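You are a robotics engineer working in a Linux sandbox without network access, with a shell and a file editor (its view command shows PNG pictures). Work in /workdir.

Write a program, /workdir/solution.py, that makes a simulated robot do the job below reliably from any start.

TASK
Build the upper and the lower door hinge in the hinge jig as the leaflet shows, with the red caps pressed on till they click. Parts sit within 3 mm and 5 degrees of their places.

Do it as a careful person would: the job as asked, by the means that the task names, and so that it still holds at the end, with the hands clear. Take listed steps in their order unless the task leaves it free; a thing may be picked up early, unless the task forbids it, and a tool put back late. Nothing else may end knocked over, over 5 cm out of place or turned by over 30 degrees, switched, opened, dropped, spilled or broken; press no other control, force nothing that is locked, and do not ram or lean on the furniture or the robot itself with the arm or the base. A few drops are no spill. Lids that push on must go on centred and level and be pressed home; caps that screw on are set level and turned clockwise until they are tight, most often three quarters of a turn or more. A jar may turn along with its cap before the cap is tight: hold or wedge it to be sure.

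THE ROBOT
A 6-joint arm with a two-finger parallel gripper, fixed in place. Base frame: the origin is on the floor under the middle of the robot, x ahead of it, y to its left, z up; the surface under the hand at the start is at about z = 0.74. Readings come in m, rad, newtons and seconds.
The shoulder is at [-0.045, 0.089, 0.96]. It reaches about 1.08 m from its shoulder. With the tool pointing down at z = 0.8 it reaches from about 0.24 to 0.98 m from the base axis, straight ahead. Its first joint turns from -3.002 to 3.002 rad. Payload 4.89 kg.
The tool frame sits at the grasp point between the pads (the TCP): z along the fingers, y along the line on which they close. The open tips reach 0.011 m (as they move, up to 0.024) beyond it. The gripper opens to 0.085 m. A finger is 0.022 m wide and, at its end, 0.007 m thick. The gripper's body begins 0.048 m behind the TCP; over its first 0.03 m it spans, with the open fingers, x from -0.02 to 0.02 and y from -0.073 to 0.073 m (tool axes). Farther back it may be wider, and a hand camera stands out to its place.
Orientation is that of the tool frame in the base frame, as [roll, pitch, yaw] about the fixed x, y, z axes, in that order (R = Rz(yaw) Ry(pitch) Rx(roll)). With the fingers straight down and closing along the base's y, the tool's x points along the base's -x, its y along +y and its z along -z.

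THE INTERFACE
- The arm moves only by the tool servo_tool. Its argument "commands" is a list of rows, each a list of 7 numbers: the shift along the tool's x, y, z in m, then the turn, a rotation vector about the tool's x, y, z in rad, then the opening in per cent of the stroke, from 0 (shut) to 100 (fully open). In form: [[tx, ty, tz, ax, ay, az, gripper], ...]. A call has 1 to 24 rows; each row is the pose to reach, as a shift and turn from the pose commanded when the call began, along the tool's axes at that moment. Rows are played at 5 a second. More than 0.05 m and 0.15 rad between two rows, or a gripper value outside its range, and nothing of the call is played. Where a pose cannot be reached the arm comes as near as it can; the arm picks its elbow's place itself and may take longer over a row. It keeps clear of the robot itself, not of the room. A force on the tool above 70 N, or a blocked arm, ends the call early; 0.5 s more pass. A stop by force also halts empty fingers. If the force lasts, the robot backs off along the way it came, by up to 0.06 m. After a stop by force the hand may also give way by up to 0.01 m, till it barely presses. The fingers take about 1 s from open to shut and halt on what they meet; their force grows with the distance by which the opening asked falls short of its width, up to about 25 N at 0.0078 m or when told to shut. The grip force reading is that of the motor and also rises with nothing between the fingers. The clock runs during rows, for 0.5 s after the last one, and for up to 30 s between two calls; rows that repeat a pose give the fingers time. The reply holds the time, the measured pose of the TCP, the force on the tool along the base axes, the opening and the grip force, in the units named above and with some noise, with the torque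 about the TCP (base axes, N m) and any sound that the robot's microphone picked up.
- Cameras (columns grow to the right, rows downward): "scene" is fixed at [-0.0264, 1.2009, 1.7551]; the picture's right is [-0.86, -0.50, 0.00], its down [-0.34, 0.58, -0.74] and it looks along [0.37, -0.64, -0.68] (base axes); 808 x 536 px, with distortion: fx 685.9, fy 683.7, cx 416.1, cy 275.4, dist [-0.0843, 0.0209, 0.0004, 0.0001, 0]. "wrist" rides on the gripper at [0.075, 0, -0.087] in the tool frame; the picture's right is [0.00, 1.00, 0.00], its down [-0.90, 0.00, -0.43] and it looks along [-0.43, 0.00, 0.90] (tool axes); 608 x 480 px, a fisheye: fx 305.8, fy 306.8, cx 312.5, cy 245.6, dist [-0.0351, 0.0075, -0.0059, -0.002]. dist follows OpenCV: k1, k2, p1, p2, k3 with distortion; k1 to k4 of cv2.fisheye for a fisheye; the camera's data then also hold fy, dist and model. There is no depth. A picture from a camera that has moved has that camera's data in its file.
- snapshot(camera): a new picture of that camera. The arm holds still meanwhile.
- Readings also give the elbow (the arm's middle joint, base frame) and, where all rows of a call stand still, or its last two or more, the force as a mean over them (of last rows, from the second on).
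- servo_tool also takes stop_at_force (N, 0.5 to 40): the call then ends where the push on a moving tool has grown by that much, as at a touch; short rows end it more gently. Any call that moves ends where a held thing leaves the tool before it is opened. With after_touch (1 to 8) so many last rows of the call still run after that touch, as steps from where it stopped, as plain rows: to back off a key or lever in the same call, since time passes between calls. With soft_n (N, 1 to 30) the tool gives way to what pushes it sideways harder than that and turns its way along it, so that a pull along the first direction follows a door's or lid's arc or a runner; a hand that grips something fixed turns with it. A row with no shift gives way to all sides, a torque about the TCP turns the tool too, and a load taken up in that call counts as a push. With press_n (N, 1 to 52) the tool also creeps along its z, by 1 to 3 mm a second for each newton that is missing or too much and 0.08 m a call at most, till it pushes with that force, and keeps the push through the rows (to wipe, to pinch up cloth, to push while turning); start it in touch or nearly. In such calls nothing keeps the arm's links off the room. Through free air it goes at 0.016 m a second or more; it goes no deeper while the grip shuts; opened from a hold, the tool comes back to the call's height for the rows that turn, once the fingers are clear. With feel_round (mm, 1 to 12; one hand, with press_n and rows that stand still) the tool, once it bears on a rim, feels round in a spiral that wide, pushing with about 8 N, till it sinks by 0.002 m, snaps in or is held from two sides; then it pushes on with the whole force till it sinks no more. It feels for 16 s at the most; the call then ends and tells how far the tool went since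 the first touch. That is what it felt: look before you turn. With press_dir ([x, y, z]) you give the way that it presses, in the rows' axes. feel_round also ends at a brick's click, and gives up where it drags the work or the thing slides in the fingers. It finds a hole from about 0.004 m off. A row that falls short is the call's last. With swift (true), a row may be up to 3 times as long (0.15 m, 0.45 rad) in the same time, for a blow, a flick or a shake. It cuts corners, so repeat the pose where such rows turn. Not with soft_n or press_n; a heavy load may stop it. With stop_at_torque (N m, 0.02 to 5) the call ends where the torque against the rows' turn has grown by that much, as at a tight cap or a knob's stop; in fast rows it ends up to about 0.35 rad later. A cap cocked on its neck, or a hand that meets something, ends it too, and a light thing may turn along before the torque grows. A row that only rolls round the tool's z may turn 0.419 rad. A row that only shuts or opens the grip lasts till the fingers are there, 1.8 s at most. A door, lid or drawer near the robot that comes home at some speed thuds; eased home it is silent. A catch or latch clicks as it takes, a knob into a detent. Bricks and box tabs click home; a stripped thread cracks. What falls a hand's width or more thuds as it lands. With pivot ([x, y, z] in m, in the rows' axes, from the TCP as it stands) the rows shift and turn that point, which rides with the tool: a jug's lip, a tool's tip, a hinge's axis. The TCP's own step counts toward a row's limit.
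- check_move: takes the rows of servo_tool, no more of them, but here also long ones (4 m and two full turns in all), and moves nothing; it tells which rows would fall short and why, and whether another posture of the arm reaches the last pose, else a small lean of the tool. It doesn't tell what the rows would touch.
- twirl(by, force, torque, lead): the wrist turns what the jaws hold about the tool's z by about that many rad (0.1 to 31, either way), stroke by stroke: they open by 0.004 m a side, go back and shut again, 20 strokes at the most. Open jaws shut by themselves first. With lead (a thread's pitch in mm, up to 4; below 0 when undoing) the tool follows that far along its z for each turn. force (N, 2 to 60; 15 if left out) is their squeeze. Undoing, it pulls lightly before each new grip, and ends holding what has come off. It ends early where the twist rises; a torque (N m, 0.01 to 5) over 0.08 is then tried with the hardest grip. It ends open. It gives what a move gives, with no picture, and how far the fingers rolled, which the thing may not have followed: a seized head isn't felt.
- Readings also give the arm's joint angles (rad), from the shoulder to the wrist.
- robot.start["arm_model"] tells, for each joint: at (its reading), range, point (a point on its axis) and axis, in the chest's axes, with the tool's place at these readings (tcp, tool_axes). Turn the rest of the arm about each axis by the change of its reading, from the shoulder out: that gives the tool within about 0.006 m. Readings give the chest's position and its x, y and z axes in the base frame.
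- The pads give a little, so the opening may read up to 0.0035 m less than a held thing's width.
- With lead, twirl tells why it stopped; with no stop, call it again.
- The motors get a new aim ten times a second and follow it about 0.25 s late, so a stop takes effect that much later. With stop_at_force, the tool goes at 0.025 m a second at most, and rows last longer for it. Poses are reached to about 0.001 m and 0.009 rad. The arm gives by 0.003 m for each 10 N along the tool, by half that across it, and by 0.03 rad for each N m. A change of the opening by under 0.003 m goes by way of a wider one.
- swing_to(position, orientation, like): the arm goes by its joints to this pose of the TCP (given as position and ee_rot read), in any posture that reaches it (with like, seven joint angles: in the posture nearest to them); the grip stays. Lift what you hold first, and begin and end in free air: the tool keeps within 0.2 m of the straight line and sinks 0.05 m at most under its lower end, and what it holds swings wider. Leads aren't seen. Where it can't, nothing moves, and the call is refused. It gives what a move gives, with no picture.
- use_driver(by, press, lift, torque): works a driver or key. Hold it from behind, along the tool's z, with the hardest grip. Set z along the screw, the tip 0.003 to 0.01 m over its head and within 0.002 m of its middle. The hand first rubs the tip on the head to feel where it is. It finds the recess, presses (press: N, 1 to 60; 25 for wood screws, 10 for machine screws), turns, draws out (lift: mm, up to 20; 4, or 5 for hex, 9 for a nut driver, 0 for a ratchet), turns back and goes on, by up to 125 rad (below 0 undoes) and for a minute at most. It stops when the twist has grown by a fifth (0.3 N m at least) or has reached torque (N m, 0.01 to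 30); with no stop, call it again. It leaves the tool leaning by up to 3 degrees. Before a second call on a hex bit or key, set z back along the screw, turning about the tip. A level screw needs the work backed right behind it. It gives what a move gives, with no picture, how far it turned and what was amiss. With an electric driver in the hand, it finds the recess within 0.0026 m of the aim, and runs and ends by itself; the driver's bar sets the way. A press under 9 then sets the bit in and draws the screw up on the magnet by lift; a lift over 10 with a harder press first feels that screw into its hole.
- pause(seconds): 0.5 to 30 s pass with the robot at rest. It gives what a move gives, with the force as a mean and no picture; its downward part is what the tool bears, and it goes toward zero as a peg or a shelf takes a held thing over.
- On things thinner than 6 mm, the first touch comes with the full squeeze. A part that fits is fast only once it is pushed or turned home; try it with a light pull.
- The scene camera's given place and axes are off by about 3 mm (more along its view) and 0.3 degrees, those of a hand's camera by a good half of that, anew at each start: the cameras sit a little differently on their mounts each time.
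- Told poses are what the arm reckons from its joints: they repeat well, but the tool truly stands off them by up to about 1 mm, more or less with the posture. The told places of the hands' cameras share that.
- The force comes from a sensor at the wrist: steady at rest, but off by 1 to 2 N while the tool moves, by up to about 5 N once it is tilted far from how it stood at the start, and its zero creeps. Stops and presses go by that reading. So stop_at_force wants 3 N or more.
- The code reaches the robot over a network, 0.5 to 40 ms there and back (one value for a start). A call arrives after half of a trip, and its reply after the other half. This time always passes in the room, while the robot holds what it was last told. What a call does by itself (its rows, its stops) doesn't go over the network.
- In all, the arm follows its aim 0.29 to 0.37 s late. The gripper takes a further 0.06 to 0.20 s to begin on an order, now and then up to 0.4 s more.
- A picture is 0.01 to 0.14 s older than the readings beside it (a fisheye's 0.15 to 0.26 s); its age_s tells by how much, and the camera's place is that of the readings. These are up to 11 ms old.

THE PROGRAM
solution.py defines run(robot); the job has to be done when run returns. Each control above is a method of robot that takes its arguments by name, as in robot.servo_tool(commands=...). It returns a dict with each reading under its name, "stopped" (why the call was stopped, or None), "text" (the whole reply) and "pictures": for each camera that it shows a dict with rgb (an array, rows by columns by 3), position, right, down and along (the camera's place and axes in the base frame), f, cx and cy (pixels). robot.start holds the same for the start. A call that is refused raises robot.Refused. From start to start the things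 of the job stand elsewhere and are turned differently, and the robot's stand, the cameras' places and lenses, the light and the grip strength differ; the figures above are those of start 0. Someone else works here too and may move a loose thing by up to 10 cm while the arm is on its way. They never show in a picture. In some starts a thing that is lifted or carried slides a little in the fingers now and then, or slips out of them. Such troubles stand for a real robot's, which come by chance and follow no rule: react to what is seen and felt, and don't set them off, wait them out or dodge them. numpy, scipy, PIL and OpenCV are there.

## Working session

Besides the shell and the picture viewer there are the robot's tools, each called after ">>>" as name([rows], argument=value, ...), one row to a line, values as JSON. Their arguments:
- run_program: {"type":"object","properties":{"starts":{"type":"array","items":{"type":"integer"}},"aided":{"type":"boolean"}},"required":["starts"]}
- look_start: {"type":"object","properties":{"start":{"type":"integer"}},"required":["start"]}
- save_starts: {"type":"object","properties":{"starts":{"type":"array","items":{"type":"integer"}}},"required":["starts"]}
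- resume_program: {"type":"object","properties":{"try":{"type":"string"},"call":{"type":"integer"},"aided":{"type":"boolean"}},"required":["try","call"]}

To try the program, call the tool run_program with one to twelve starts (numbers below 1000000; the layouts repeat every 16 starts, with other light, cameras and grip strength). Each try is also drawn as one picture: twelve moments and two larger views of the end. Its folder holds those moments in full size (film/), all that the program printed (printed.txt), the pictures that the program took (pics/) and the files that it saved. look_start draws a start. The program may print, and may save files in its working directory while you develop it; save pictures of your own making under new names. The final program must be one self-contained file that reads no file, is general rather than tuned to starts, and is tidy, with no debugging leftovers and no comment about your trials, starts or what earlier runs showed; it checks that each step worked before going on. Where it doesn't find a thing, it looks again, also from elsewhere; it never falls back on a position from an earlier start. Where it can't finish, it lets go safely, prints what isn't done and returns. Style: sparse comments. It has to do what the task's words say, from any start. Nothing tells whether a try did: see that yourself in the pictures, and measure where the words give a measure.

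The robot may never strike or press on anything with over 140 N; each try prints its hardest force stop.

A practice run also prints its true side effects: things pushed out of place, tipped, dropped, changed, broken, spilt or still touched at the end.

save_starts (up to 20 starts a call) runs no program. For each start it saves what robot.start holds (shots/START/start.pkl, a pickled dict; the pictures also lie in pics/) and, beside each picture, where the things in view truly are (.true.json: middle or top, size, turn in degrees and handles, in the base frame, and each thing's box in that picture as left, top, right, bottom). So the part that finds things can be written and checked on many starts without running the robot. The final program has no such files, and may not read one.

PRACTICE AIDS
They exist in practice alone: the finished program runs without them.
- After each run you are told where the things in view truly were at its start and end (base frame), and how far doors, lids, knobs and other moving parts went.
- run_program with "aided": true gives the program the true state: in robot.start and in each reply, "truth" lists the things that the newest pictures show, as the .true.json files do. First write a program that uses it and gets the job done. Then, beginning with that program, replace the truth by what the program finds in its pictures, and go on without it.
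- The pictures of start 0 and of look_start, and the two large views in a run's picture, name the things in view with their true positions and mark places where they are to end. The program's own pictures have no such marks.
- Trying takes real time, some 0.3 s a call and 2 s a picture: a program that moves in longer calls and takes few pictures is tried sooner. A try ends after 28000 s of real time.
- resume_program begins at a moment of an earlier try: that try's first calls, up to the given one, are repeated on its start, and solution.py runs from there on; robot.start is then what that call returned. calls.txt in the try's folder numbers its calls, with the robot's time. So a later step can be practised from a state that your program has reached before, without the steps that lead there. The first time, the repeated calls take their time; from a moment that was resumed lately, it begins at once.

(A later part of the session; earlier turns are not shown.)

```bash
cd /workdir/dev; cat src/f_*.py
```

```text
# ---------------------------------------------------------------- the loose parts

# A way of resting is named by the direction of the part's own that points down.
UPRIGHT, INVERTED, ON_RIM = (0, 0, -1), (0, 0, 1), (1, 0, 0.12)
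ROUND = ('pin', 'bush', 'washer', 'cap')
WORK_AREA = ((-475, 650), (-338, 460))
SIGHT = 0.48
ROOM = Shape(Box(-2000, 655, 465, 600, -14, 1500), Box(655, 800, -900, 600, -14, 1500),
             Box(-690, -478, -68, 158, -14, 40), Box(-2000, -550, -68, 158, -14, 105), Box(-2000, -690, -340, 465, -14, 280),
             step=400)


@functools.lru_cache(None)
def lie(kind, rest):
    """The pose of a part that rests on a table, with its middle over the origin."""
    down, shape = np.array(rest) / norm(np.array(rest)), SHAPES[kind]
    axis = np.cross(down, -Z) if abs(down[2]) < 1 else Y
    R = turn(axis / norm(axis) * np.arccos(-down[2]))
    return Pose(-(R @ shape.middle) * (1, 1, 0) - Z * (shape.hull @ R[2]).min(), R)


def flat_rests(kind):
    if kind in ROUND:
        return [UPRIGHT] + {'pin': [(1, 0, 0.091)], 'bush': [INVERTED, (1, 0, 0.417), ON_RIM], 'washer': [],
                            'cap': [INVERTED, (1, 0, 0)]}[kind]
    eye, _, plate = SHAPES[kind].solids
    side, top = (plate.hi[0] - eye.radius) / (plate.lo[1] + 3 * MM), (plate.hi[2] - eye.z1) / (plate.lo[1] + eye.radius)
    return [UPRIGHT, (0, -top, 1), (0, 1, 0), (1, -side, 0), (-1, -side, 0)]


def leaning_rests(kind):
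    """Ways of resting that are spread over all the ways in which a part may lean on something."""
    for tilt in np.radians(np.arange(1, 95 if kind == 'washer' else 180, 17.8)):
        for x, y, _ in Tube.spokes(1 if kind in ROUND else int(18 * np.sin(tilt)) + 1) * np.sin(tilt):
            yield x, y, -np.cos(tilt)


RESTS = {kind: flat_rests(kind) for kind in SHAPES}


class Part:
    """Outline tells how well a part's edges and silhouette were seen, quality adds its colours; doubt grows with distance."""

    def __init__(self, kind, rest, pose, quality=1.0, doubt=0.0):
        self.kind, self.rest, self.pose, self.shape = kind, rest, pose, SHAPES[kind]
        self.outline, self.quality, self.doubt = quality, quality, doubt
        self.middle = pose(self.shape.middle)
        self.leans = rest not in RESTS[kind]
        self.fallen = rest != UPRIGHT and (kind, rest) != ('bush', INVERTED)
        self.spins = kind in ROUND and rest in (UPRIGHT, INVERTED)

    @property
    def bottom(self):
        return self.pose(self.shape.hull)[:, 2].min()

    def at(self, pose):
        return Part(self.kind, self.rest, pose, self.quality, self.doubt)

    def set_on(self, height):
        return self.at(self.pose.raised(height - self.bottom))


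def laid(kind, rest, place):
    return Part(kind, rest, place @ lie(kind, rest))


def leaning(kind, pose):
    if kind in ROUND:
        pose = pose @ flat(0, 0, 0, np.arctan2(-pose.R[2, 1], -pose.R[2, 0]))
    return Part(kind, tuple(-pose.R[2]), pose)


class World:
    """What is known of the bench: the fixtures, the loose parts, the parts in the jig and the kinds that have gone astray."""

    def __init__(self, jig):
        self.jig, self.board, self.leaflet = jig, None, None
        self.loose, self.built, self.astray = [], [], set()
        self.views, self.shunned = [], []

    @property
    def bench(self):
        return self.jig.p[2] - JIG_THICKNESS

    @property
    def front(self):
        """The tool's yaw when it faces the jig from the front."""
        return self.jig.yaw + np.pi / 2

    def off_jig(self, point):
        return PLATE.distance(self.jig.inv()(point) * (1, 1, 0) - Z * MM)

    def camouflages(self, part):
        """The hinge halves are nearly the grey of the jig's plate, so only their edges show well on it."""
        return part.kind not in ROUND and bool(self.astray) and self.off_jig(part.middle) < 0.015

    def floor(self, point):
        if self.board is not None and BOARD.distance(self.board.inv()(point) * (1, 1, 0) + Z * MM) < 0:
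            return self.bench + BOARD_TOP
        return self.jig.p[2] if self.off_jig(point) < 0 else self.bench

    def heights(self, point):
        """The heights at which a part may rest about here."""
        return {self.floor(point + d) for d in Tube.spokes(4) * 0.008}

    def peg_seats(self):
        """The parts that the board's pegs may hold."""
        seats = [('bush', INVERTED, peg, BOARD_TOP) for peg in BUSH_PEGS] + [('washer', UPRIGHT, peg, WASHER_SEAT) for peg in WASHER_PEGS]
        return [laid(kind, rest, self.board @ flat(x * MM, y * MM, height, 0))
                for kind, rest, (x, y), height in seats if self.board is not None]

    def firm_things(self):
        things = [(JIG, self.jig)] + [(part.shape, part.pose) for part in self.built]
        return things + ([] if self.board is None else [(BOARD, self.board)])

    def screens(self, point):
        """What may stand between a camera and a point."""
        things = [(part.shape, part.pose) for part in self.built] + ([(FITTINGS, self.jig)] if self.off_jig(point) < 0.05 else [])
        return things + ([] if self.leaflet is None else [(LEAFLET_SHEET, self.leaflet @ LEAFLET_SLOPE)])

    def has_room_for(self, part):
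        points = part.pose(part.shape.points[::3])
        if self.board is not None and part.shape.distance((part.pose.inv() @ self.board)(PEG_AXES)).min() < 0.002:
            return False
        return part.bottom > self.bench - 0.003 and all(shape.distance(pose.inv()(points)).min() > -0.003 for shape, pose in self.firm_things())

    def witnesses(self, view, spot):
        """Up to two other views that show a spot from other sides."""
        chosen, screens = [view], self.screens(spot) + [(ROOM, self.jig)]
        for other in sorted(self.views, key=lambda other: norm(other.pose.p - spot)):
            ways = [(v.pose.p - spot) / norm(v.pose.p - spot) for v in chosen + [other]]
            if (len(chosen) < 3 and norm(other.pose.p - spot) < SIGHT and max(way @ ways[-1] for way in ways[:-1]) < 0.96
                    and other.within(other.project(spot + Tube.spokes(4) * 0.01)).all()
                    and not any(shape.hides(pose.inv()(spot[None]), pose.inv()(other.pose.p))[0] for shape, pose in screens)):
                chosen.append(other)
        return chosen[1:]

    def free_area(self, view):
        """The pixels in which to look for loose parts. The jig counts once something has gone astray."""
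        area = view.rectangle(self.jig, *WORK_AREA, -14)
        fixtures = [(LABELS if self.astray else JIG, self.jig)] + [(part.shape, part.pose) for part in self.built]
        if self.leaflet is not None:
            fixtures += [(LEAFLET_SHEET, self.leaflet @ LEAFLET_SLOPE), (LEAFLET_FOOT, self.leaflet)]
        return area & view.open & ~grow(sum(view.silhouette(*fixture) for fixture in fixtures) > 0, 2)

    def figure(self, view):
        """How unlike the bench, the board or the jig each pixel is."""
        if view.figure is not None:
            return view.figure
        figure = np.maximum(ramp(np.hypot(view.red, view.blue), 0.07, 0.15), ramp(abs(view.light + 0.1), 0.45, 0.75))
        slabs = [(PLATE, self.jig, (0.09, 0.09, 0.55))] + [(BOARD, self.board, (0.13, 0.16, 0.45))] * (self.board is not None)
        for slab, pose, scales in slabs:
            top, foot = (view.rectangle(pose, *np.array([slab.low, slab.high]).T[:2] / MM, end[2] / MM) for end in (slab.high, slab.low))
            inner = ~grow(~top, 2) & view.open
            if inner.sum() > 100:
                maps = np.dstack([view.red, view.blue, view.light])
                usual = np.median(maps[inner], 0)
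                in_shade = (*WOOD, usual[2]) if slab is BOARD else usual
                off = (maps - np.clip(maps, np.minimum(usual, in_shade), np.maximum(usual, in_shade))) / scales
                off[view.burnt & (off[..., 0] < 0), 0] = 0
                brighter = 2 * np.maximum(off[..., 2], 0) * (slab is PLATE)
                off[..., 2] = np.maximum(abs(off[..., 2]), brighter)
                rim = np.minimum(figure, ramp(np.hypot(norm(off[..., :2]), brighter), 1, 1.6))
                figure = np.where(inner, ramp(norm(off), 0.7, 1.3), np.where(grow(top | foot, 3), rim, figure))
        yellow = grow(view.silhouette(FITTINGS, self.jig), 3) * ramp(view.red - view.blue, 0.2, 0.4) * ramp(view.red, 0.9, 0.8)
        view.figure = np.float32(figure * (1 - yellow))
        return view.figure


# The ranges of a part's redness, blueness, shadows and highlights, as logarithms relative to the bench.
FINISHES = {'pin': ((0.08, 0.38), (-0.18, 0.18), (-0.7, 0.2), (-0.2, 0.9)),
            'bush': ((0.22, 0.68), (-1.0, -0.05), (-1.3, 0.1), (-0.3, 0.95)),
            'washer': ((0.08, 0.3), (-0.05, 0.2), (-0.3, 0.6), (0.3, 0.9)),
            'cap': ((0.85, 1.5), (-0.3, 0.15), (-1.9, -0.3), (-0.85, 0.1)),
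            'bracket': ((0.08, 0.25), (-0.03, 0.18), (-2.2, -0.65), (-1.1, 0.27)),
            'leaf': ((0.06, 0.22), (0.02, 0.2), (-0.75, 0.2), (-0.1, 0.98))}
STRICT, LENIENT, BY_HUE = (0.15, 0.15, 0.4, 0.2), (0.255, 0.255, 0.68, 0.34), (0.2, 0.1, np.inf, np.inf)


def finish_match(view, kind, pixels, slack):
    """How well the colours of the pixels suit the kind of part, from 0 to 1."""
    if not view.red[pixels].size:
        return 0.0
    values = np.r_[np.percentile(view.red[pixels], 70), np.percentile(view.blue[pixels], 30), np.percentile(view.light[pixels], (15, 85))]
    low, high = np.array(FINISHES[kind.split()[-1]]).T
    return 1 - ramp(norm((values - np.clip(values, low, high)) / slack), 0, 1)


def colour_support(view, part, slack=STRICT):
    inside = cv2.erode(view.silhouette(part.shape, part.pose), np.ones((2, 2))) > 0
    return finish_match(view, part.kind, inside & view.open, slack)


def region_support(view, world, part):
    """How well the part's silhouette stands out from what it lies on."""
    inside, figure = view.silhouette(part.shape, part.pose) > 0, world.figure(view)
    ring = grow(inside, 4) & ~grow(inside, 1) & view.open
    inside &= view.open
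    return figure[inside].mean() - 0.6 * figure[ring].mean() if inside.any() and ring.any() else 0.0


def settle_on_edges(views, world, part, freedom=1.0):
    """The part fitted to the edges in the views, and rated."""
    tilt = 0.15 if part.leans else 0.002 if part.rest == UPRIGHT or part.spins else 0.05
    lift = 0.004 if part.leans and len(views) > 1 else 0.4 * MM
    spread = np.array([0.004, 0.004, lift, tilt, tilt, 1e-4 if part.spins else 0.1]) * freedom ** 3
    distance = min(norm(view.pose.p - part.middle) for view in views)
    reaches = np.maximum(np.array([3, 2, 1.4, 1]) * freedom * views[0].focal[0] * MM / distance, 2)
    pose, share, seen = refine(views, part.shape, part.pose, spread, reaches, world.screens(part.middle))
    part = leaning(part.kind, pose) if part.leans else part.at(pose)
    colour, region = np.mean([(colour_support(view, part), region_support(view, world, part)) for view in views], 0)
    if world.camouflages(part):
        region = max(region, share - 0.05)
    weight = 0.5 if part.kind == 'pin' and part.fallen else 0.65
    part.doubt, part.outline = distance / max(seen, 0.1) ** 2, (weight * share + (1 - weight) * region) * min(1, 0.6 + seen / 2)
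    part.quality = part.outline * (0.35 + 0.65 * colour)
    return part


def settle_in_depth(view, witnesses, world, part):
    """A leaning part at the place along its line of sight that other views bear out."""
    part = settle_on_edges([view], world, settle_on_edges([view], world, part, 1.4))
    way = (view.pose.p - part.middle) / (view.pose.p - part.middle)[2]
    trials = [settle_on_edges([view] + witnesses, world, part.at(part.pose.moved(way * height)))
              for height in np.arange(-0.012, 0.035, 0.008) if part.quality > 0.4]
    return max(trials, key=lambda trial: trial.quality * world.has_room_for(trial), default=part)


def evidence(part, world, witnesses):
    """What speaks for one reading of a blob. Other views count, but little where the part may since have been moved."""
    backing = [max(settle_on_edges([view], world, part, 0.4).quality, part.quality - 0.4) for view in witnesses]
    odds = np.mean([part.quality, np.mean(backing or part.quality)]) - 0.33 - 0.05 * (part.fallen + part.leans)
    return odds * part.shape.radius ** 0.7


def guesses(view, world, patch, pixels, ways):
    """The likeliest pose for a blob of pixels as each kind of part in each way of resting."""
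    centre, limit = np.mean(pixels[::-1], 1), max(np.ptp(pixels, axis=1)) / 2 * patch.zoom + 6
    for (kind, rest), height in itertools.product(ways, world.heights(view.on_plane(centre, world.bench + 0.015)[0])):
        part = laid(kind, rest, Pose(Z * height))
        middle, yaw = centre, 0
        for swings, reach in ((np.arange(0, 360, 20 if kind in ('bush', 'cap') else 12), limit), ((0, -4, 4), 8), ((0, -1.5, 1.5), 4)):
            x, y, _ = view.on_plane(middle, part.middle[2])[0]
            trials = [(*patch.slide(part.shape, flat(x, y, 0, angle) @ part.pose, reach), angle)
                      for angle in ([0] if part.spins else yaw + np.radians(swings))]
            score, shift, yaw = max(trials, key=lambda trial: trial[0])
            middle = middle + shift
        x, y, _ = view.on_plane(middle, part.middle[2])[0]
        part = Part(kind, rest, flat(x, y, 0, yaw) @ part.pose, score * (1 + finish_match(view, kind, pixels, LENIENT)) / 2)
        if score > 0.15 and (part.leans or height in world.heights(part.middle)):
            yield part


def collide(a, b):
    return min(p.shape.distance(p.pose.inv()(q.middle)) for p, q in ((a, b), (b, a))) < 6 * MM


def find_parts(view, world, near=None, within=np.inf):
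    """The loose parts that a view shows, or those within a distance of a point."""
    known, figure = world.free_area(view), world.figure(view)
    left = cv2.morphologyEx(np.uint8((figure > 0.5) & known), cv2.MORPH_CLOSE, np.ones((2, 2)))
    left = cv2.morphologyEx(left, cv2.MORPH_OPEN, cv2.getStructuringElement(cv2.MORPH_ELLIPSE, (5, 5)))
    found = []

    def fitted(part, witnesses=()):
        if part.leans:
            part = settle_in_depth(view, witnesses, world, part)
        else:
            part = settle_on_edges([view], world, part, 0.5 if part.kind == 'pin' and part.fallen else 1)
        inside = (view.silhouette(part.shape, part.pose) > 0) & view.open
        faint = part.kind == 'pin' and not part.fallen or world.camouflages(part)
        fresh = ramp(left[inside].sum() / max(inside.sum(), 1), 0, 0.28 if faint else 0.55)
        part.quality *= fresh * (world.has_room_for(part) and not any(collide(part, other) for other in found))
        return part

    def accept(part):
        found.append(part)
        inside = view.silhouette(part.shape, part.pose) > 0
        left[grow(inside, 3)], known[inside] = 0, False

    def wanted(spots, sizes):
        return (norm(spots - view.pose.p) < SIGHT) & (near is None or norm((spots - near)[..., :2]) < within + sizes)

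    for seat in world.peg_seats():
        part = settle_on_edges([view], world, seat) if wanted(seat.middle, 0.01) else None
        if part and part.quality > 0.42 + 25 * norm(part.middle - seat.middle):
            accept(part)
    while True:
        _, labels, stats, centres = cv2.connectedComponentsWithStats(left)
        spots = view.on_plane(np.nan_to_num(centres), world.bench + 0.015)
        scales = view.focal[0] / norm(spots - view.pose.p)
        areas = stats[:, 4] / scales ** 2
        areas = areas * (np.arange(len(areas)) > 0) * wanted(spots, np.sqrt(areas) / 2)
        k = np.argmax(areas)
        if areas[k] < 70 * MM ** 2:
            return found
        pixels, witnesses = np.nonzero(labels == k), world.witnesses(view, spots[k])
        radius = min(max(stats[k, 2:4]) / 2 + 0.06 * scales[k], 260)
        patch = Patch(view, centres[k], radius, min(1, 800 / scales[k]), figure, known)
        kinds = [kind for kind in (world.astray if world.off_jig(spots[k]) < 0 else SHAPES)
                 if finish_match(view, kind, pixels, LENIENT) and (kind in ROUND or areas[k] > 400 * MM ** 2)]
        guess = functools.partial(guesses, view, world, patch, pixels)
        rounds = [guess([(kind, rest) for kind in kinds for rest in RESTS[kind] if Part(kind, rest, ORIGIN).fallen == fallen])
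                  for fallen in (False, True)]
        if witnesses and scales[k] > 950:
            rounds += [[old for old in world.loose if old.leans and norm(old.middle - spots[k]) < 0.05]]
            rounds += [guess([(kind, rest) for rest in leaning_rests(kind)]) for kind in kinds if kind in world.astray]
        options = []
        for later, guessed in enumerate(rounds):
            parts = [fitted(part, witnesses) for part in sorted(guessed, key=lambda part: -part.quality)[:5]]
            options += [(evidence(part, world, witnesses), part) for part in parts
                        if part.quality > (0.58 if part.fallen and part.kind != 'pin' else 0.52)]
            _, best = max(options, key=lambda option: option[0], default=(0, None))
            covered = grow(view.silhouette(best.shape, best.pose), 3)[pixels].mean() if best else 0
            plain = later and best and (best.leans or not best.fallen and best.kind not in world.astray)
            if areas[k] < 180 * MM ** 2 or covered > 0.6 and best.quality > (0.6 if plain else 0.72):
                break
        if covered:
            accept(best)
        else:
            left[pixels] = 0
```

```bash
cd /workdir/dev; cat src/g_*.py
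```

```text
# ---------------------------------------------------------------- keeping clear

CARRY_HEIGHT = 0.105
MOST_LEAN = np.radians(61)
DETOURS = ((0, 0), (0.02, 0), (0, 0.06), (0.04, 0), (0.04, 0.08), (0.04, 0.16), (0.1, 0.08), (0.1, 0.25), (0.2, 0.1))
CAMERA_PARTS = (Box(52, 102, -24, 24, -125, -70), Box(30, 95, -16, 16, -150, -110), Box(-68, -30, -22, 22, -160, -100))


@functools.lru_cache(None)
def hand_cloud(millimetres):
    """Balls (tool frame) that outline the hand at an opening: x, y, z and radius."""
    points = [bar_points(link, 4 if link[3] == 11 else 8 if link[3] < 20 else 13) for link in hand_links(millimetres * MM)]
    points += [edge[0] for box in CAMERA_PARTS for edge in box.edges(8 * MM)] + [box.hull for box in CAMERA_PARTS]
    points = np.vstack(points)
    wrist = [(0, 0, z, 0.045) for z in np.arange(-0.15, -0.29, -0.03)]
    return np.vstack([np.column_stack([points, np.zeros(len(points))]), wrist])


def body_cloud(tool, opening, load=None):
    """The balls of hand, arm and load (base frame); None where the arm does not reach."""
    joints = skeleton(tool)
    if joints is None:
        return None
    hand = hand_cloud(round(opening / MM))
    if load is not None:
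        points = load.pose(load.shape.points[::5])
        hand = np.vstack([hand, np.column_stack([points, np.zeros(len(points))])])
    links = np.vstack([np.linspace(a, b, n) for a, b, n in zip(joints, joints[1:], (10, 4, 4))])
    return np.vstack([np.column_stack([tool(hand[:, :3]), hand[:, 3]]), np.column_stack([links, np.full(len(links), 0.065)])])


def underside(tool, opening, load=None):
    """The height of the lowest point of hand and load, allowing for a hinge half that swings down."""
    cloud, sag = body_cloud(tool, opening, load), 0.015 * (load is not None and load.kind not in ROUND)
    return tool.p[2] - 0.06 if cloud is None else (cloud[:, 2] - cloud[:, 3]).min() - sag


def clearance(cloud, things, beyond=0.03):
    """The least distance between the balls and the things, or beyond if that is less."""
    for shape, pose in things:
        local = (cloud[:, :3] - pose.p) @ pose.R
        near = np.maximum(shape.low - local, local - shape.high).max(1) - cloud[:, 3] < beyond
        if near.any():
            beyond = min(beyond, (shape.distance(local[near]) - cloud[near, 3]).min())
    return beyond


def shy_things(world, without=None):
    """What the hand should give room. It may come close to the firm things."""
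    things = [(ROOM, world.jig)] + [(part.shape, part.pose) for part in world.loose if part is not without]
    if world.board is not None:
        things += [(PEGS, world.board)]
    if world.leaflet is not None:
        things += [(LEAFLET_BULK, world.leaflet @ LEAFLET_SLOPE)]
    return things


def room_for(world, tool, opening, load=None, enough=0.012):
    """How far hand, arm and load keep from everything; below 0 also where the arm does not reach."""
    cloud = body_cloud(tool, opening, load)
    if cloud is None:
        return -1
    return min((cloud[:, 2] - cloud[:, 3]).min() - world.bench, clearance(cloud, world.firm_things() + shy_things(world), enough))


def route(world, start, end, opening, load=None, height=CARRY_HEIGHT):
    """Poses that lead up, over and down to the end by the first way that keeps well clear, else by the least tight one."""
    if norm(end.p - start.p) < (0.05 if load else 0.16):
        if all(room_for(world, pose, opening, load) > 0.006 for pose in spaced(start, end, 0.02, 0.1, True)[:-1]):
            return spaced(start, end, 0.04, 0.135, True)
    best, least = None, np.inf
    for aside, (extra, pull) in itertools.product((0, 0.12, -0.12), DETOURS):
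        corners = [pose.raised(max(0, world.bench + height + extra - underside(pose, opening, load))) for pose in (start, end)]
        if pull or aside:
            a, b = (posture(corner) + (aside, 0, 0, 0, 0, 0) for corner in corners)
            a[1] = b[1] = max(min(a[1], b[1]) - pull, 0.38)
            corners[1:1] = pose_at(a), pose_at(b)
        over = [pose for a, b in zip(corners, corners[1:]) for pose in spaced(a, b, 0.045, 0.135, True)]
        tightness = 0 if skeleton(over[-1]) is not None else np.inf
        for pose in over[:-1]:
            if tightness < least:
                room = room_for(world, pose, opening, load)
                tightness += ramp(room, 0.012, 0.002) if room > MM else np.inf
        if tightness < least:
            up = spaced(start, corners[0], 0.04, 0.135, False) + corners[:1] if corners[0].p[2] > start.p[2] + MM else []
            down = corners[-1:] + spaced(corners[-1], end, 0.04, 0.135, False) if corners[-1].p[2] > end.p[2] + MM else []
            best, least = up + over + down, tightness
        if not least:
            break
    return best


def porch(world, start, end, opening, load, height):
    """A free pose beside the jig by way of which a load passes over as little of the work as may be, or None."""
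    def exposure(pose):
        legs = [np.linspace(a(load.middle), b(load.middle), 25) for a, b in ((start, pose), (pose, end))]
        beside = [FITTINGS.distance(world.jig.inv()(leg) * (1, 1, 0) + Z * MM) - load.shape.radius for leg in legs]
        return sum(norm(leg[-1] - leg[0]) * (1 + 5 * ramp(room, 0.035, 0.01).mean()) for leg, room in zip(legs, beside))

    low = end.raised(world.bench + height - underside(end, opening, load))
    poses = [low.moved(way * distance) for way in Tube.spokes(16) for distance in (0.09, 0.12, 0.15)]
    for pose in sorted((pose for pose in poses if world.off_jig(pose(load.middle)) > 0.01), key=exposure)[:12]:
        if all(room_for(world, pose.raised(up), opening, load) >= 0.012 for up in (0, 0.04, 0.08)):
            return pose
    return None


def viewpoint(world, target, offset, yaw):
    """A free tool pose, turned as nearly as may be to the yaw, that has the target at an offset in its frame."""
    outward = np.cross((target - BASE_AXIS) * (1, 1, 0), Z)
    options = itertools.product((0, 0.25, 0.5, 0.75), np.radians(np.arange(-180, 180, 20)), (0, 0.05, 0.1))
    for lean, swing, back in sorted(options, key=lambda option: 3 * option[0] + abs(option[1]) / 2 + 10 * option[2]):
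        R = turn(outward / norm(outward) * lean) @ looking_down(yaw + swing)
        tool = Pose(target - R @ (np.array(offset) + Z * back), R)
        if room_for(world, tool, STROKE, enough=0.02) >= 0.02:
            return tool
    return None


# ---------------------------------------------------------------- grasps

def holds(kind):
    """Where pads can bear: closing direction, width, the ends of the line they bear on, and a cost (mm, part frame)."""
    if kind in ROUND:
        length = round(SHAPES[kind].high[2] / MM)
        by_the_ends = [(Z, length, np.array([-6, y, length / 2]), np.array([6, y, length / 2]), 1 + abs(y) / 20) for y in (0, -7, 7)]
        return {'pin': [(Y, 10, Z * z, Z * (z + 22), (48 - z) / 60) for z in (48, 36, 24, 12)] + by_the_ends,
                'bush': [(Y, 14, Z * 5.5, Z * 16, 0), (Y, 24, Z * 0, Z * 4, 0)] + by_the_ends,
                'washer': [(Y, 26, Z * 0, Z * 4, 0)], 'cap': [(Y, 22, Z * 2.5, Z * 13, 0)] + by_the_ends}[kind]
    _, arm, plate = SHAPES[kind].solids
    half, length, height = round(plate.hi[0] / MM), (plate.lo[1] + plate.hi[1]) / 2 / MM, round(plate.hi[2] / MM)
    at, behind, ridge = Y * length, Y * (length + 4), Z * arm.hi[2] / MM
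    balanced = [(X, 14, Y * 33 + ridge - Z * 8, Y * 33 + ridge + Z * 2, -0.3)] if kind.startswith('long') else []
    return (balanced + [(X, 2 * half, behind + Z * 18, behind + Z * height, 0), (X, 2 * half, at + Z * 2, at + Z * 24, 0.3),
                        (Y, 8, at + ridge + Z * 4, at + Z * height, 0.7), (Z, height, at + (-11, 0, height / 2), at + (11, 0, height / 2), 0.5)]
            + [(Y, 8, at + (x, 0, 8), at + (x, 0, height - 8), 0.9) for x in (4 - half, half - 4)])


class Grasp:
    """How the tool stands in the part's frame while it holds the part at a point."""

    def __init__(self, tool, width, point, cost):
        self.tool, self.width, self.point, self.cost = tool, width, point, cost


def pad_place(kind, R, width, line, floors):
    """Where the TCP lets the pads cover most of a line, clear of floors and other faces. On round parts they reach past it."""
    shape, (past, margin) = SHAPES[kind], (2.3 * MM, 0.55 * MM) if kind in ROUND else (0, 2.4 * MM)
    tip = tip_reach(width)
    middle = line.mean(0)
    places = middle - lattice((0, -4, 4, -7, 7), [0], tip / MM - np.arange(-2, 13, 0.5)) @ R.T
    face = np.vstack([lattice(np.linspace(-11, 11, 7), [side * ((width / 2 + margin) / MM + 0.15)], tip / MM - np.array([0, 3, 7, 12, 20, 30]))
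                      for side in (-1, 1)])
    corners = lattice([-11, 11], np.array([-1, 1]) * (width / MM / 2 + 11), [tip / MM]) @ R.T
    for up, level in floors:
        places = places[places @ up + (corners @ up).min() > level + 0.9 * MM]
    for lift in [Z * 0] + [up @ R * (1, 0, 1) * height for up, _ in floors for height in (0.01, 0.022) if kind not in ROUND]:
        places = places[shape.distance(places[:, None] + (face + lift) @ R.T).min(1, initial=1) > margin]
    if not len(places):
        return None, 0
    length = norm(line[-1] - line[0])
    aside = np.cross(R[:, 1], line[-1] - line[0]) * past / length
    inside = np.array([(line + side - places[:, None]) @ R for side in (aside, -aside)])
    covered = ((abs(inside[..., 0]) < 9 * MM + past) & (inside[..., 2] < tip)).all(0).mean(1) * length
    best = np.argmax(covered - 0.1 * abs((middle - places) @ R[:, 0]) + 0.01 * (places @ R[:, 2]))
    return places[best], covered[best]


@functools.lru_cache(None)
def grasps(kind, rest, next_rest, ledge, hollow=0):
    """The grasps, cheapest first, that take a part from one way of resting, over a hollow, to another, beside a ledge."""
    found = []
    floors = [(pose.R[2], height - pose.p[2]) for pose, height in ((lie(kind, rest), -hollow), (lie(kind, next_rest), ledge))]
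    for (closing, width, a, b, cost), sign in itertools.product(holds(kind), (1, -1)):
        if max(abs(closing @ up) for up, _ in floors) > (0.4 if rest in RESTS[kind] else 0.62) or sign < 0 and Part(kind, rest, ORIGIN).spins:
            continue
        down = np.cross(closing, np.cross(closing, floors[0][0]))
        for lean in np.radians(np.arange(-60, 61, 7.5)):
            ahead = turn(closing * lean) @ down / norm(down)
            leans = np.arccos(np.clip([-ahead @ up for up, _ in floors], -1, 1))
            if leans.max() > MOST_LEAN:
                continue
            R = np.column_stack([np.cross(sign * closing, ahead), sign * closing, ahead])
            line = np.linspace(a, b, 21) * MM
            place, covered = pad_place(kind, R, width * MM, line, floors)
            if covered > 2.4 * MM:
                weak = 1 - min(covered, 0.01) / 0.01
                found.append(Grasp(Pose(place, R), width * MM, line.mean(0), cost + 0.7 * weak + leans.sum() * (0.3 + leans.max()) + 0.2 * bool(lean)))
    return sorted(found, key=lambda grasp: grasp.cost)


def headroom(part, grasp, tool):
    """How far the tool has to rise from a grasp for its fingertips to be over the part."""
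    tips = tool(lattice([-11, 11], [0], [tip_reach(grasp.width) / MM]))[:, 2].min()
    return max(part.pose(part.shape.hull)[:, 2].max() - tips, 0)


class Stance:
    """A tool pose for a grasp, with the opening of the fingers while they come or go."""

    def __init__(self, part, tool, opening, cost):
        self.part, self.tool, self.opening, self.cost = part, tool, opening, cost


def in_reach(tool):
    return skeleton(tool) is not None and skeleton(tool.raised(CARRY_HEIGHT + 0.02)) is not None


def best_stance(world, choices, grasp, price=None, without=None, bound=np.inf):
    """Among some poses of a part, each with its cost, the one at which the grasp is cheapest and has most room."""
    def cost_of(part):
        tool = part.pose @ grasp.tool
        failures = sum(norm(tool.p - old.p) < 0.012 and (abs(np.diag(tool.R.T @ old.R)) > 0.95).all() for old in world.shunned)
        return choices[part] + 1.5 * failures + (price(tool) if price else 0)

    firm, shy, best = world.firm_things(), shy_things(world, without), None
    for cost, part in sorted(((cost_of(part), part) for part in choices), key=lambda option: option[0]):
        tool = part.pose @ grasp.tool
        if cost >= bound:
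            break
        for spare, tight in ((0.014, 0), (0.009, 0.15), (0.005, 0.5)) if in_reach(tool) else ():
            opening = min(grasp.width + spare, STROKE)
            clouds = [body_cloud(tool, grasp.width + MM), body_cloud(tool, opening)]
            swept = np.vstack(clouds + [clouds[1] + (0, 0, h, 0) for h in (0.01, 0.022, 0.04, 0.07)])
            if (swept[:, 2] - swept[:, 3]).min() < world.bench + 0.5 * MM:
                continue
            room = clearance(swept, shy, 0.012)
            total = cost + tight + ramp(room, 0.012, 0.002) ** 2
            close = firm + [(part.shape, part.pose)]
            if room < 1.5 * MM or total >= bound or clearance(swept, close, 0.002) < 0.3 * MM:
                continue
            grazing = 1.0 * any(clearance(swept[len(clouds[0]):] + (*way, 0), close, MM) < 0 for way in Tube.spokes(4) * 1.8 * MM)
            if total + grazing < bound:
                best, bound = Stance(part, tool, opening, total + grazing), total + grazing
            if room >= 0.012 and not grazing:
                break
    return best


def turns_of(part, always=False):
    """The part at each turn about the vertical that makes no difference to it, at no cost."""
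    angles = np.radians(np.arange(0, 360, 15)) if part.spins or always else [0]
    return {part.at(part.pose.turned(Z * angle, part.middle)): 0 for angle in angles}


def tipped(targets, rest):
    """Set-downs that are over a quarter turn from a way of resting, tipped back a little: the part drops the rest of the way."""
    tips = {}
    for part, cost in targets.items():
        start, end = (-lie(part.kind, way).R[2] for way in (rest, part.rest))
        angle = np.arccos(np.clip(start @ end, -1, 1))
        if 1.72 < angle < 2.1:
            short = angle - (1.25 if (part.kind, part.rest) == ('bush', UPRIGHT) else 1.62)
            back = turn(np.cross(end, start) / norm(np.cross(end, start)) * short)
            part = Part(part.kind, tuple(back @ end), part.pose @ Pose(R=back.T)).set_on(part.bottom)
        tips[part] = cost
    return tips


class Plan:
    def __init__(self, grasp, pick, place, into_jig):
        self.grasp, self.pick, self.place, self.into_jig = grasp, pick, place, into_jig
        self.cost = grasp.cost + pick.cost + place.cost


def plan_move(world, part, targets, ledge, into_jig, bound):
    """The cheapest way to take a part to one of some target poses."""
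    front, best, picks = looking_down(world.front), None, turns_of(part)
    hollow = 0.004 * (part.bottom > world.floor(part.middle) + 0.005)
    for grasp in grasps(part.kind, part.rest, next(iter(targets)).rest, ledge, hollow):
        if grasp.cost + min(targets.values()) >= bound:
            break
        if not best_stance(world, picks, grasp, without=part, bound=bound - grasp.cost):
            continue
        place = best_stance(world, targets, grasp, lambda tool: 0.1 * norm(rotvec(tool.R @ front.T)), part, bound - grasp.cost)
        pick = place and best_stance(world, picks, grasp, lambda tool: 0.06 * abs(posture(tool) - posture(place.tool))[5],
                                     part, bound - grasp.cost - place.cost)
        if pick:
            best = Plan(grasp, pick, place, into_jig)
            bound = best.cost
    return best


def free_spot(world):
    """A place on the bench, in easy reach, with as much room round it as there is."""
    spots = world.jig(lattice(np.arange(-400, 450, 25), np.arange(-260, 100, 25), [0]))
    others = [world.jig(JIG.points[::20])] + [other.middle[None] for other in world.loose]
    others += [] if world.board is None else [world.board(BOARD.points)]
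    room = norm(spots[:, None, :2] - np.vstack(others)[:, :2]).min(1)
    x, y, _ = spots[np.argmax(np.minimum(room, 0.14) - 0.3 * np.maximum(abs(norm((spots - BASE_AXIS)[:, :2]) - 0.56) - 0.08, 0)
                              - 0.02 * norm(spots - world.jig.p))]
    return Pose((x, y, world.bench))


def set_downs(world, goal, ledge):
    """For one, two and three further moves: the ways to lay a part on a free spot, with the cost from there to its goal."""
    spot, onward = free_spot(world), [turns_of(goal)]
    lies = {rest: list(turns_of(laid(goal.kind, rest, spot), True)) for rest in RESTS[goal.kind] if rest != ON_RIM}
    for moves in range(3):
        costs = {rest: {} for rest in lies}
        for rest, targets in itertools.product(lies, onward):
            targets = tipped(targets, rest) if moves else targets
            for grasp in grasps(goal.kind, rest, next(iter(targets)).rest, 0 if moves else ledge):
                if len(costs[rest]) > 15 and grasp.cost + min(targets.values()) + 0.7 > np.median(list(costs[rest].values())):
                    break
                reached = [in_reach(part.pose @ grasp.tool) for part in lies[rest]]
                easy = list(itertools.compress(lies[rest], np.roll(reached, 1) & reached & np.roll(reached, -1)))
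                pick = easy and best_stance(world, dict.fromkeys(easy[::6], 0), grasp)
                place = pick and best_stance(world, targets, grasp)
                for part in easy if place else ():
                    costs[rest][part] = min(costs[rest].get(part, np.inf), Plan(grasp, pick, place, False).cost + 0.7)
        onward = [targets for targets in costs.values() if targets]
        yield onward


def plan_transfer(world, part, goal, ledge):
    """The next move of a part: into the jig, or, where that is awkward, to a free spot to take it anew."""
    best = None if part.leans else plan_move(world, part, turns_of(goal), ledge, True, np.inf)
    if best and best.cost < 1.2:
        return best
    others = copy.copy(world)
    others.loose = [other for other in world.loose if other is not part]
    for ways in set_downs(others, goal, ledge):
        for targets in sorted(ways, key=lambda targets: min(targets.values())):
            best = plan_move(world, part, tipped(targets, part.rest), 0, False, best.cost if best else np.inf) or best
        if best and best.pick.cost < 1:
            break
    return best


def plan_push(world, part):
    """Two poses between which the shut fingertips push a part to where it has more room, or None."""
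    things, points = world.firm_things() + shy_things(world, part), part.pose(part.shape.points[::3])
    room = lambda shift: np.min([shape.distance(pose.inv()(points + shift)) for shape, pose in things], 0)
    ways = [way for way in Tube.spokes(16) if all(room(way * t).min() > min(room(0).min(), 0) - MM for t in (0.006, 0.015, 0.03))]
    for way in sorted(ways, key=lambda way: -np.minimum(room(way * 0.03), 0.04).mean()):
        heading = np.arctan2(way[1], way[0])
        for height, quarter in itertools.product(np.arange(part.bottom + 0.003, points[:, 2].max() - 0.004, 0.003), (1, 3, 0, 2)):
            over = Pose((*part.middle[:2], height + tip_reach(0)), looking_down(heading + quarter * np.pi / 2))
            if not in_reach(over):
                continue
            cloud = body_cloud(over, 0)
            swept = lambda back: np.vstack([cloud + (*(Z * up - way * back), 0) for up in (0, 0.01, 0.025, 0.05)])
            back = next((back for back in np.arange(0.008, 0.09, 0.004) if clearance(swept(back), [(part.shape, part.pose)]) > 0.003), 0)
            if back > 0.008 and all(clearance(swept(back - t), things, 0.003) > 0.002 for t in np.linspace(0, 0.03, 5)):
                return over.moved(-way * back), over.moved(way * (0.03 - back))
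    return None
```

```bash
cd /workdir/dev; sed -n 1,270p src/h_*.py
```

```text
# ---------------------------------------------------------------- the job

# The leaflet's steps: part, which way up, turn, height of its seat over the jig, and how far the fingers stay over that.
LEAFLET_STEPS = (('pin', UPRIGHT, 0, 0, 0), ('bracket', UPRIGHT, 0, 5.6, 0), ('bush', UPRIGHT, 0, 25.6, 0),
                 ('leaf', UPRIGHT, -np.pi / 2, 29.6, 0), ('bush', INVERTED, 0, 43.6, 12),
                 ('washer', UPRIGHT, 0, 59.6, -2), ('cap', UPRIGHT, 0, 64.5, 0))
PIN_TIP, RING_HEIGHT = 74 * MM, 4 * MM
SURVEY = ((-0.33, -0.14), (-0.33, 0.15), (0.0, 0.17), (0.33, 0.15), (0.33, -0.14), (0.0, -0.17))
SURVEY_STYLES = ((1, 0, 0.29), (0.6, -1.2, 0.25), (1.4, 1.2, 0.25), (1.15, 2.4, 0.22))
MOST_TRIES = 14


class Step:
    """A part's place in the jig. Perched is the part, with a view of it, while it is on its pin but not on its seat."""

    def __init__(self, name, goal, ledge, entry):
        self.name, self.goal, self.ledge, self.entry = name, goal, ledge, entry
        self.tries, self.trouble, self.perched = 0, None, None


def steps_for(jig):
    for name, rest, yaw, seat, ledge in LEAFLET_STEPS:
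        for (x, _), size, hinge in zip(STATIONS, ('short', 'long'), ('upper', 'lower')):
            kind = name if name in ROUND else f'{size} {name}'
            pose = jig @ flat(x * MM, 0, seat * MM, yaw) @ Pose(lie(kind, rest).p * Z, lie(kind, rest).R)
            yield Step(f"{'top ' * (rest == INVERTED)}{name} of the {hinge} hinge", Part(kind, rest, pose), ledge * MM,
                       RING_HEIGHT if name == 'pin' else PIN_TIP - seat * MM)


class Trouble(Exception):
    """A step went wrong; it may be tried again."""


def tool_yaw(tool):
    return np.arctan2(-tool.R[0, 1], tool.R[1, 1])


def seen_at(distance, angle, aside):
    """The point of the tool frame at a distance from the camera, some way towards the fingers and aside."""
    return MOUNT.p + distance * turn((-aside, -angle, 0)) @ Z


def find_in_jig(views, world, step, highest=0.0):
    """A step's part as the views show it, on its seat or up to a height over it; None if they do not show it there."""
    goal, best, most = step.goal, None, 0.53
    screens = [thing for thing in world.screens(goal.middle) if thing[1] is not goal.pose]
    for height in np.arange(0, highest + MM, 0.004) if views else ():
        spread = np.array([0.5 * MM, 0.5 * MM, 0.0015, 0.015, 0.015, 0.02]) * (3 if height else 1)
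        pose, share, _ = refine(views, goal.shape, goal.pose.raised(height), spread, (5, 4, 3, 2)[not height:], screens)
        if goal.kind in ('bush', 'washer', 'cap'):
            share *= 0.35 + 0.65 * np.mean([colour_support(view, goal.at(pose), BY_HUE) for view in views])
        if share - 0.05 * bool(height) > most and pose.p[2] > goal.pose.p[2] - 0.003:
            best, most = goal.at(pose), share - 0.05 * bool(height)
    return best


def is_seated(part, goal):
    return part is not None and norm(part.pose.p - goal.pose.p) < 0.0028 and norm(rotvec(part.pose.R @ goal.pose.R.T)) < 0.08


class Builder:
    def __init__(self, robot):
        self.robot, self.arm = robot, Arm(robot)
        self.mount, self.tint = MOUNT, None
        self.world = self.load = self.as_gripped = self.grasp = None
        self.steps, self.surveys = [], 0

    # ------------------------------------------------------------ moving and looking

    def picture(self, camera='wrist'):
        picture = self.robot.snapshot(camera=camera)['pictures'][camera]
        return View(picture, self.arm.pose, self.arm.gap, self.mount, self.tint) if camera == 'wrist' else View(picture)

    def carry_height(self):
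        """Loads are carried low: just clear of the tallest part that is still to be fitted."""
        if self.load is None or self.world.off_jig(self.arm.aim.p) < 0.02:
            return CARRY_HEIGHT
        return min(CARRY_HEIGHT, 0.035 + max([0.016] + [step.goal.shape.high[2] for step in self.left_to_do()[1:]]))

    def travel(self, target, opening=None):
        world, start, height = self.world, self.arm.aim, self.carry_height()
        hand = self.arm.gap if opening is None else opening, self.load
        onto_jig = self.load is not None and world.off_jig(target.p) < 0.02 < world.off_jig(start.p)
        stop = porch(world, start, target, *hand, height) if onto_jig else None
        legs = stop and [route(world, start, stop, *hand, height), route(world, stop, target, *hand)]
        path = legs[0] + legs[1] if legs and all(legs) else route(world, start, target, *hand, CARRY_HEIGHT if onto_jig else height)
        if path is None:
            raise Trouble('there is no clear way for the arm')
        self.arm.follow(path, opening, rest=2)
        self.confirm_load()
        if self.arm.stopped or norm(self.arm.pose.p - target.p) > 0.01:
            raise Trouble('the arm was held up on its way')

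    def rise(self):
        height = self.world.bench + self.carry_height() - underside(self.arm.aim, self.arm.gap, self.load)
        if height > MM:
            first = self.arm.aim.raised(min(height, 0.012))
            self.arm.follow([first] + spaced(first, self.arm.aim.raised(height), 0.03, 0.1, False), rest=2)

    def look_at(self, target, distance, angle, yaws, aside=0.0):
        """Views of a point with the tool at about these yaws, as far as the arm gets there."""
        base, views = posture(self.arm.aim)[0], []
        for yaw in sorted(yaws, key=lambda yaw: wrap(yaw - base), reverse=bool(wrap(tool_yaw(self.arm.aim) - base) > 0)):
            tool = viewpoint(self.world, target, seen_at(distance, angle, aside), yaw)
            if tool is not None:
                with contextlib.suppress(Trouble):
                    self.travel(tool, STROKE)
                    views.append(self.picture())
        self.world.views = (self.world.views + views)[-12:]
        return views

    def look_at_jig(self, spin=0.0):
        return self.look_at(self.world.jig((0.015, 0.015, 0.03)), 0.21, 0.15, self.world.front + spin + np.array([-1.2, 1.2]))

    # ------------------------------------------------------------ finding things

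    def locate_jig(self):
        """Finds the jig from afar; where the arm hides it, the arm draws back and looks from other sides."""
        start, arm = self.robot.start['pictures'], self.arm
        scene, wrist = View(start['scene']), View(start['wrist'], arm.pose, arm.gap)
        self.tint = wrist.tint
        for spin in (0, 1.5, -1.5, 2.8, None):
            jig, quality = max((find_jig([view]) for view in (scene, wrist)), key=lambda found: found[1])
            if quality > 0.38:
                return jig, scene
            if spin is not None:
                base = posture(arm.aim)[0]
                arm.follow(spaced(arm.aim, pose_at([base, 0.42, 1.2, -0.3, 0, spin]), 0.045, 0.135, True), STROKE, rest=2)
                scene, wrist = self.picture('scene'), self.picture()
        raise Trouble('the jig is not to be seen')

    def get_bearings(self):
        """Measures the jig, and the wrist camera's seat with it, from four sides."""
        jig, scene = self.locate_jig()
        world = self.world = World(jig)
        self.find_fixtures([scene])
        for attempt in range(3):
            views = self.look_at(world.jig((0.025, 0.01, 0.015)), 0.17, 0.3, world.front + attempt + np.arange(4) * np.pi / 2)
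            jig, quality = find_jig(views)
            world.jig = jig if quality > 0.4 else world.jig
            jig, mount, quality = calibrate(views, world.jig)
            if quality > 0.6:
                world.jig, world.views, self.mount = jig, [], mount
                return
        raise Trouble('the jig could not be measured')

    def find_fixtures(self, views):
        world = self.world
        board, quality = find_board(views, world.jig)
        if quality > 0.25:
            world.board = board
        if world.board is not None:
            world.board, _, _ = refine(views, BOARD, world.board, (0.005, 0.005, 1e-4, 1e-4, 1e-4, 0.03), (8, 6, 4, 3, 2),
                                       world.screens(world.jig.p))
        leaflet, quality = find_leaflet(views, world.jig)
        if quality > 0.25:
            world.leaflet = leaflet

    def survey(self):
        """Looks over the whole bench, each time from somewhat different places."""
        world, views = self.world, []
        spread, spin, distance = SURVEY_STYLES[self.surveys % len(SURVEY_STYLES)]
        self.surveys += 1
        for x, y in SURVEY:
            views += self.look_at(world.jig((spread * x, spread * y, -JIG_THICKNESS)), distance, 0.12, [world.front + spin])
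        self.find_fixtures(views)
        for view in views:
            self.notice(view)

    def notice(self, view, near=None, within=np.inf):
        """Brings the list of loose parts up to date with a view; returns those that it saw."""
        world = self.world
        found, known, figure = find_parts(view, world, near, within), world.free_area(view), world.figure(view)
        for old in list(world.loose):
            twins = [new for new in found if collide(new, old) or norm((new.middle - old.middle)[:2]) < 0.015]
            distance = norm(old.middle - view.pose.p)
            in_view = distance < SIGHT and view.within(view.project(old.pose(old.shape.hull)), known).mean() > 0.8
            searched = (near is None or norm((old.middle - near)[:2]) < within) and distance < 1.15 * old.doubt
            if in_view and searched and not twins:
                again = settle_on_edges([view], world, old)
                twins = [again] if again.outline > 0.62 else []
                found += twins
            if twins and old.doubt < 0.8 * min(new.doubt for new in twins) and old.quality > 0.62:
                found = [new for new in found if new not in twins]
            elif twins or in_view and (figure[view.silhouette(old.shape, old.pose) > 0].mean() < 0.12 or searched and old.quality < 0.7):
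                world.loose.remove(old)
        world.loose += found
        return found

    def look_round(self, place):
        """Takes stock of the parts about a place."""
        place = place * (1, 1, 0) + Z * self.world.bench
        for view in self.look_at(place, 0.25, 0.1, tool_yaw(self.arm.aim) + np.array([0, 2.2])):
            self.notice(view, place, 0.22)

    def candidates(self, goal, choosy):
        """The loose parts that would do for a goal, the most promising first."""
        perched = [step.perched[0] for step in self.steps if step.perched]
        parts = [part for part in self.world.loose if part.kind == goal.kind and part not in perched
                 and not (choosy and part.kind == 'bush' and part.spins and part.rest != goal.rest and part.kind not in self.world.astray)]
        return sorted(parts, key=lambda part: 0.3 * (part.rest != goal.rest) + 0.3 * (part.spins and part.rest != goal.rest)
                      - min(part.quality, 0.7) + 0.1 * norm((part.middle - self.arm.pose.p)[:2]) - (self.world.off_jig(part.middle) < 0)
                      + 0.25 * sum(norm(tool.p - part.middle) < 0.06 for tool in self.world.shunned))

    def suspects(self, goal):
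        """The parts seen only from afar that may have been taken for something else."""
        kinds = [part.kind for part in self.world.loose + self.world.built]
        return [part for part in self.world.loose if (part.kind in ROUND) == (goal.kind in ROUND) and part.doubt > 0.24
                and (part.quality < 0.62 or part.fallen or kinds.count(part.kind) > sum(s.goal.kind == part.kind for s in self.steps))]

    def seek(self, step):
        """A part for a step, as seen just now from close by, and that view."""
        world, goal, surveys = self.world, step.goal, 0
        for attempt in range(12):
            parts = self.candidates(goal, not surveys) or self.suspects(goal)
            if not parts and surveys == 2:
                break
            if not parts:
                if surveys:
                    world.astray.add(goal.kind)
                self.survey()
                surveys += 1
                continue
            part = parts[0]
            plan = part.kind == goal.kind and not part.fallen and plan_move(world, part, turns_of(goal), step.ledge, True, np.inf)
            yaw = tool_yaw(plan.pick.tool if plan else self.arm.aim) + 0.9 * (attempt // 2 + step.tries // 3)
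            views = self.look_at(part.middle, 0.2, 0.05, [yaw], 0.35 * (-1) ** (attempt + step.tries))
            part.doubt = np.inf
            found = self.notice(views[0], part.middle, 0.15) if views else []
            world.loose = [other for other in world.loose if other is not part]
            for new in self.candidates(goal, not surveys):
                if new in found and norm((new.middle - part.middle)[:2]) < 0.04 and new.doubt < 0.26 + 0.05 * attempt:
                    return new, views[0]
            if part.kind == goal.kind and not any(new.kind == goal.kind and norm(new.middle - part.middle) < 0.12 for new in found):
                self.look_round(part.middle)
        step.tries += 3
        raise Trouble('it is nowhere to be seen')

    # ------------------------------------------------------------ handling

    def take(self, part, plan, view):
        """Hovers over the part, makes sure that it is still there, and grips it."""
        arm, world, grasp, pick = self.arm, self.world, plan.grasp, plan.pick
        height = max(headroom(part, grasp, pick.tool) + 0.016, 0.035)
        world.shunned.append(pick.tool)
        self.travel(pick.tool.raised(height), pick.opening)
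        close = self.picture()
        now = settle_on_edges([close], world, pick.part, 0.7)
        if now.outline < min(0.45, 0.7 * part.outline) or norm(now.middle - part.middle) > 0.003:
            raise Trouble('it is no longer where it was')
        now = settle_on_edges([view, close], world, now, 0.6)
        tool = now.pose @ grasp.tool
        arm.move(tool.raised(height - 0.008))
        arm.move(tool, stop_at_force=6)
        if arm.pose.p[2] > tool.p[2] + 0.002:
            raise Trouble('the fingers met something')
        arm.settle(tool, Z * 0.02, 0.9 * MM)
        off = (arm.pose.inv() @ now.pose)(grasp.point) - grasp.tool.inv()(grasp.point)
        arm.grip(0)
        if not -0.0036 < arm.gap - grasp.width < 0.0016:
            arm.grip(pick.opening)
            raise Trouble('the fingers did not close on it as they should')
        world.shunned.pop()
        world.loose.remove(part)
        self.load = self.as_gripped = plan.place.part.at(grasp.tool.inv().moved(off * (1, 0, 1)))
        self.grasp = grasp
        self.rise()
        self.confirm_load()
```

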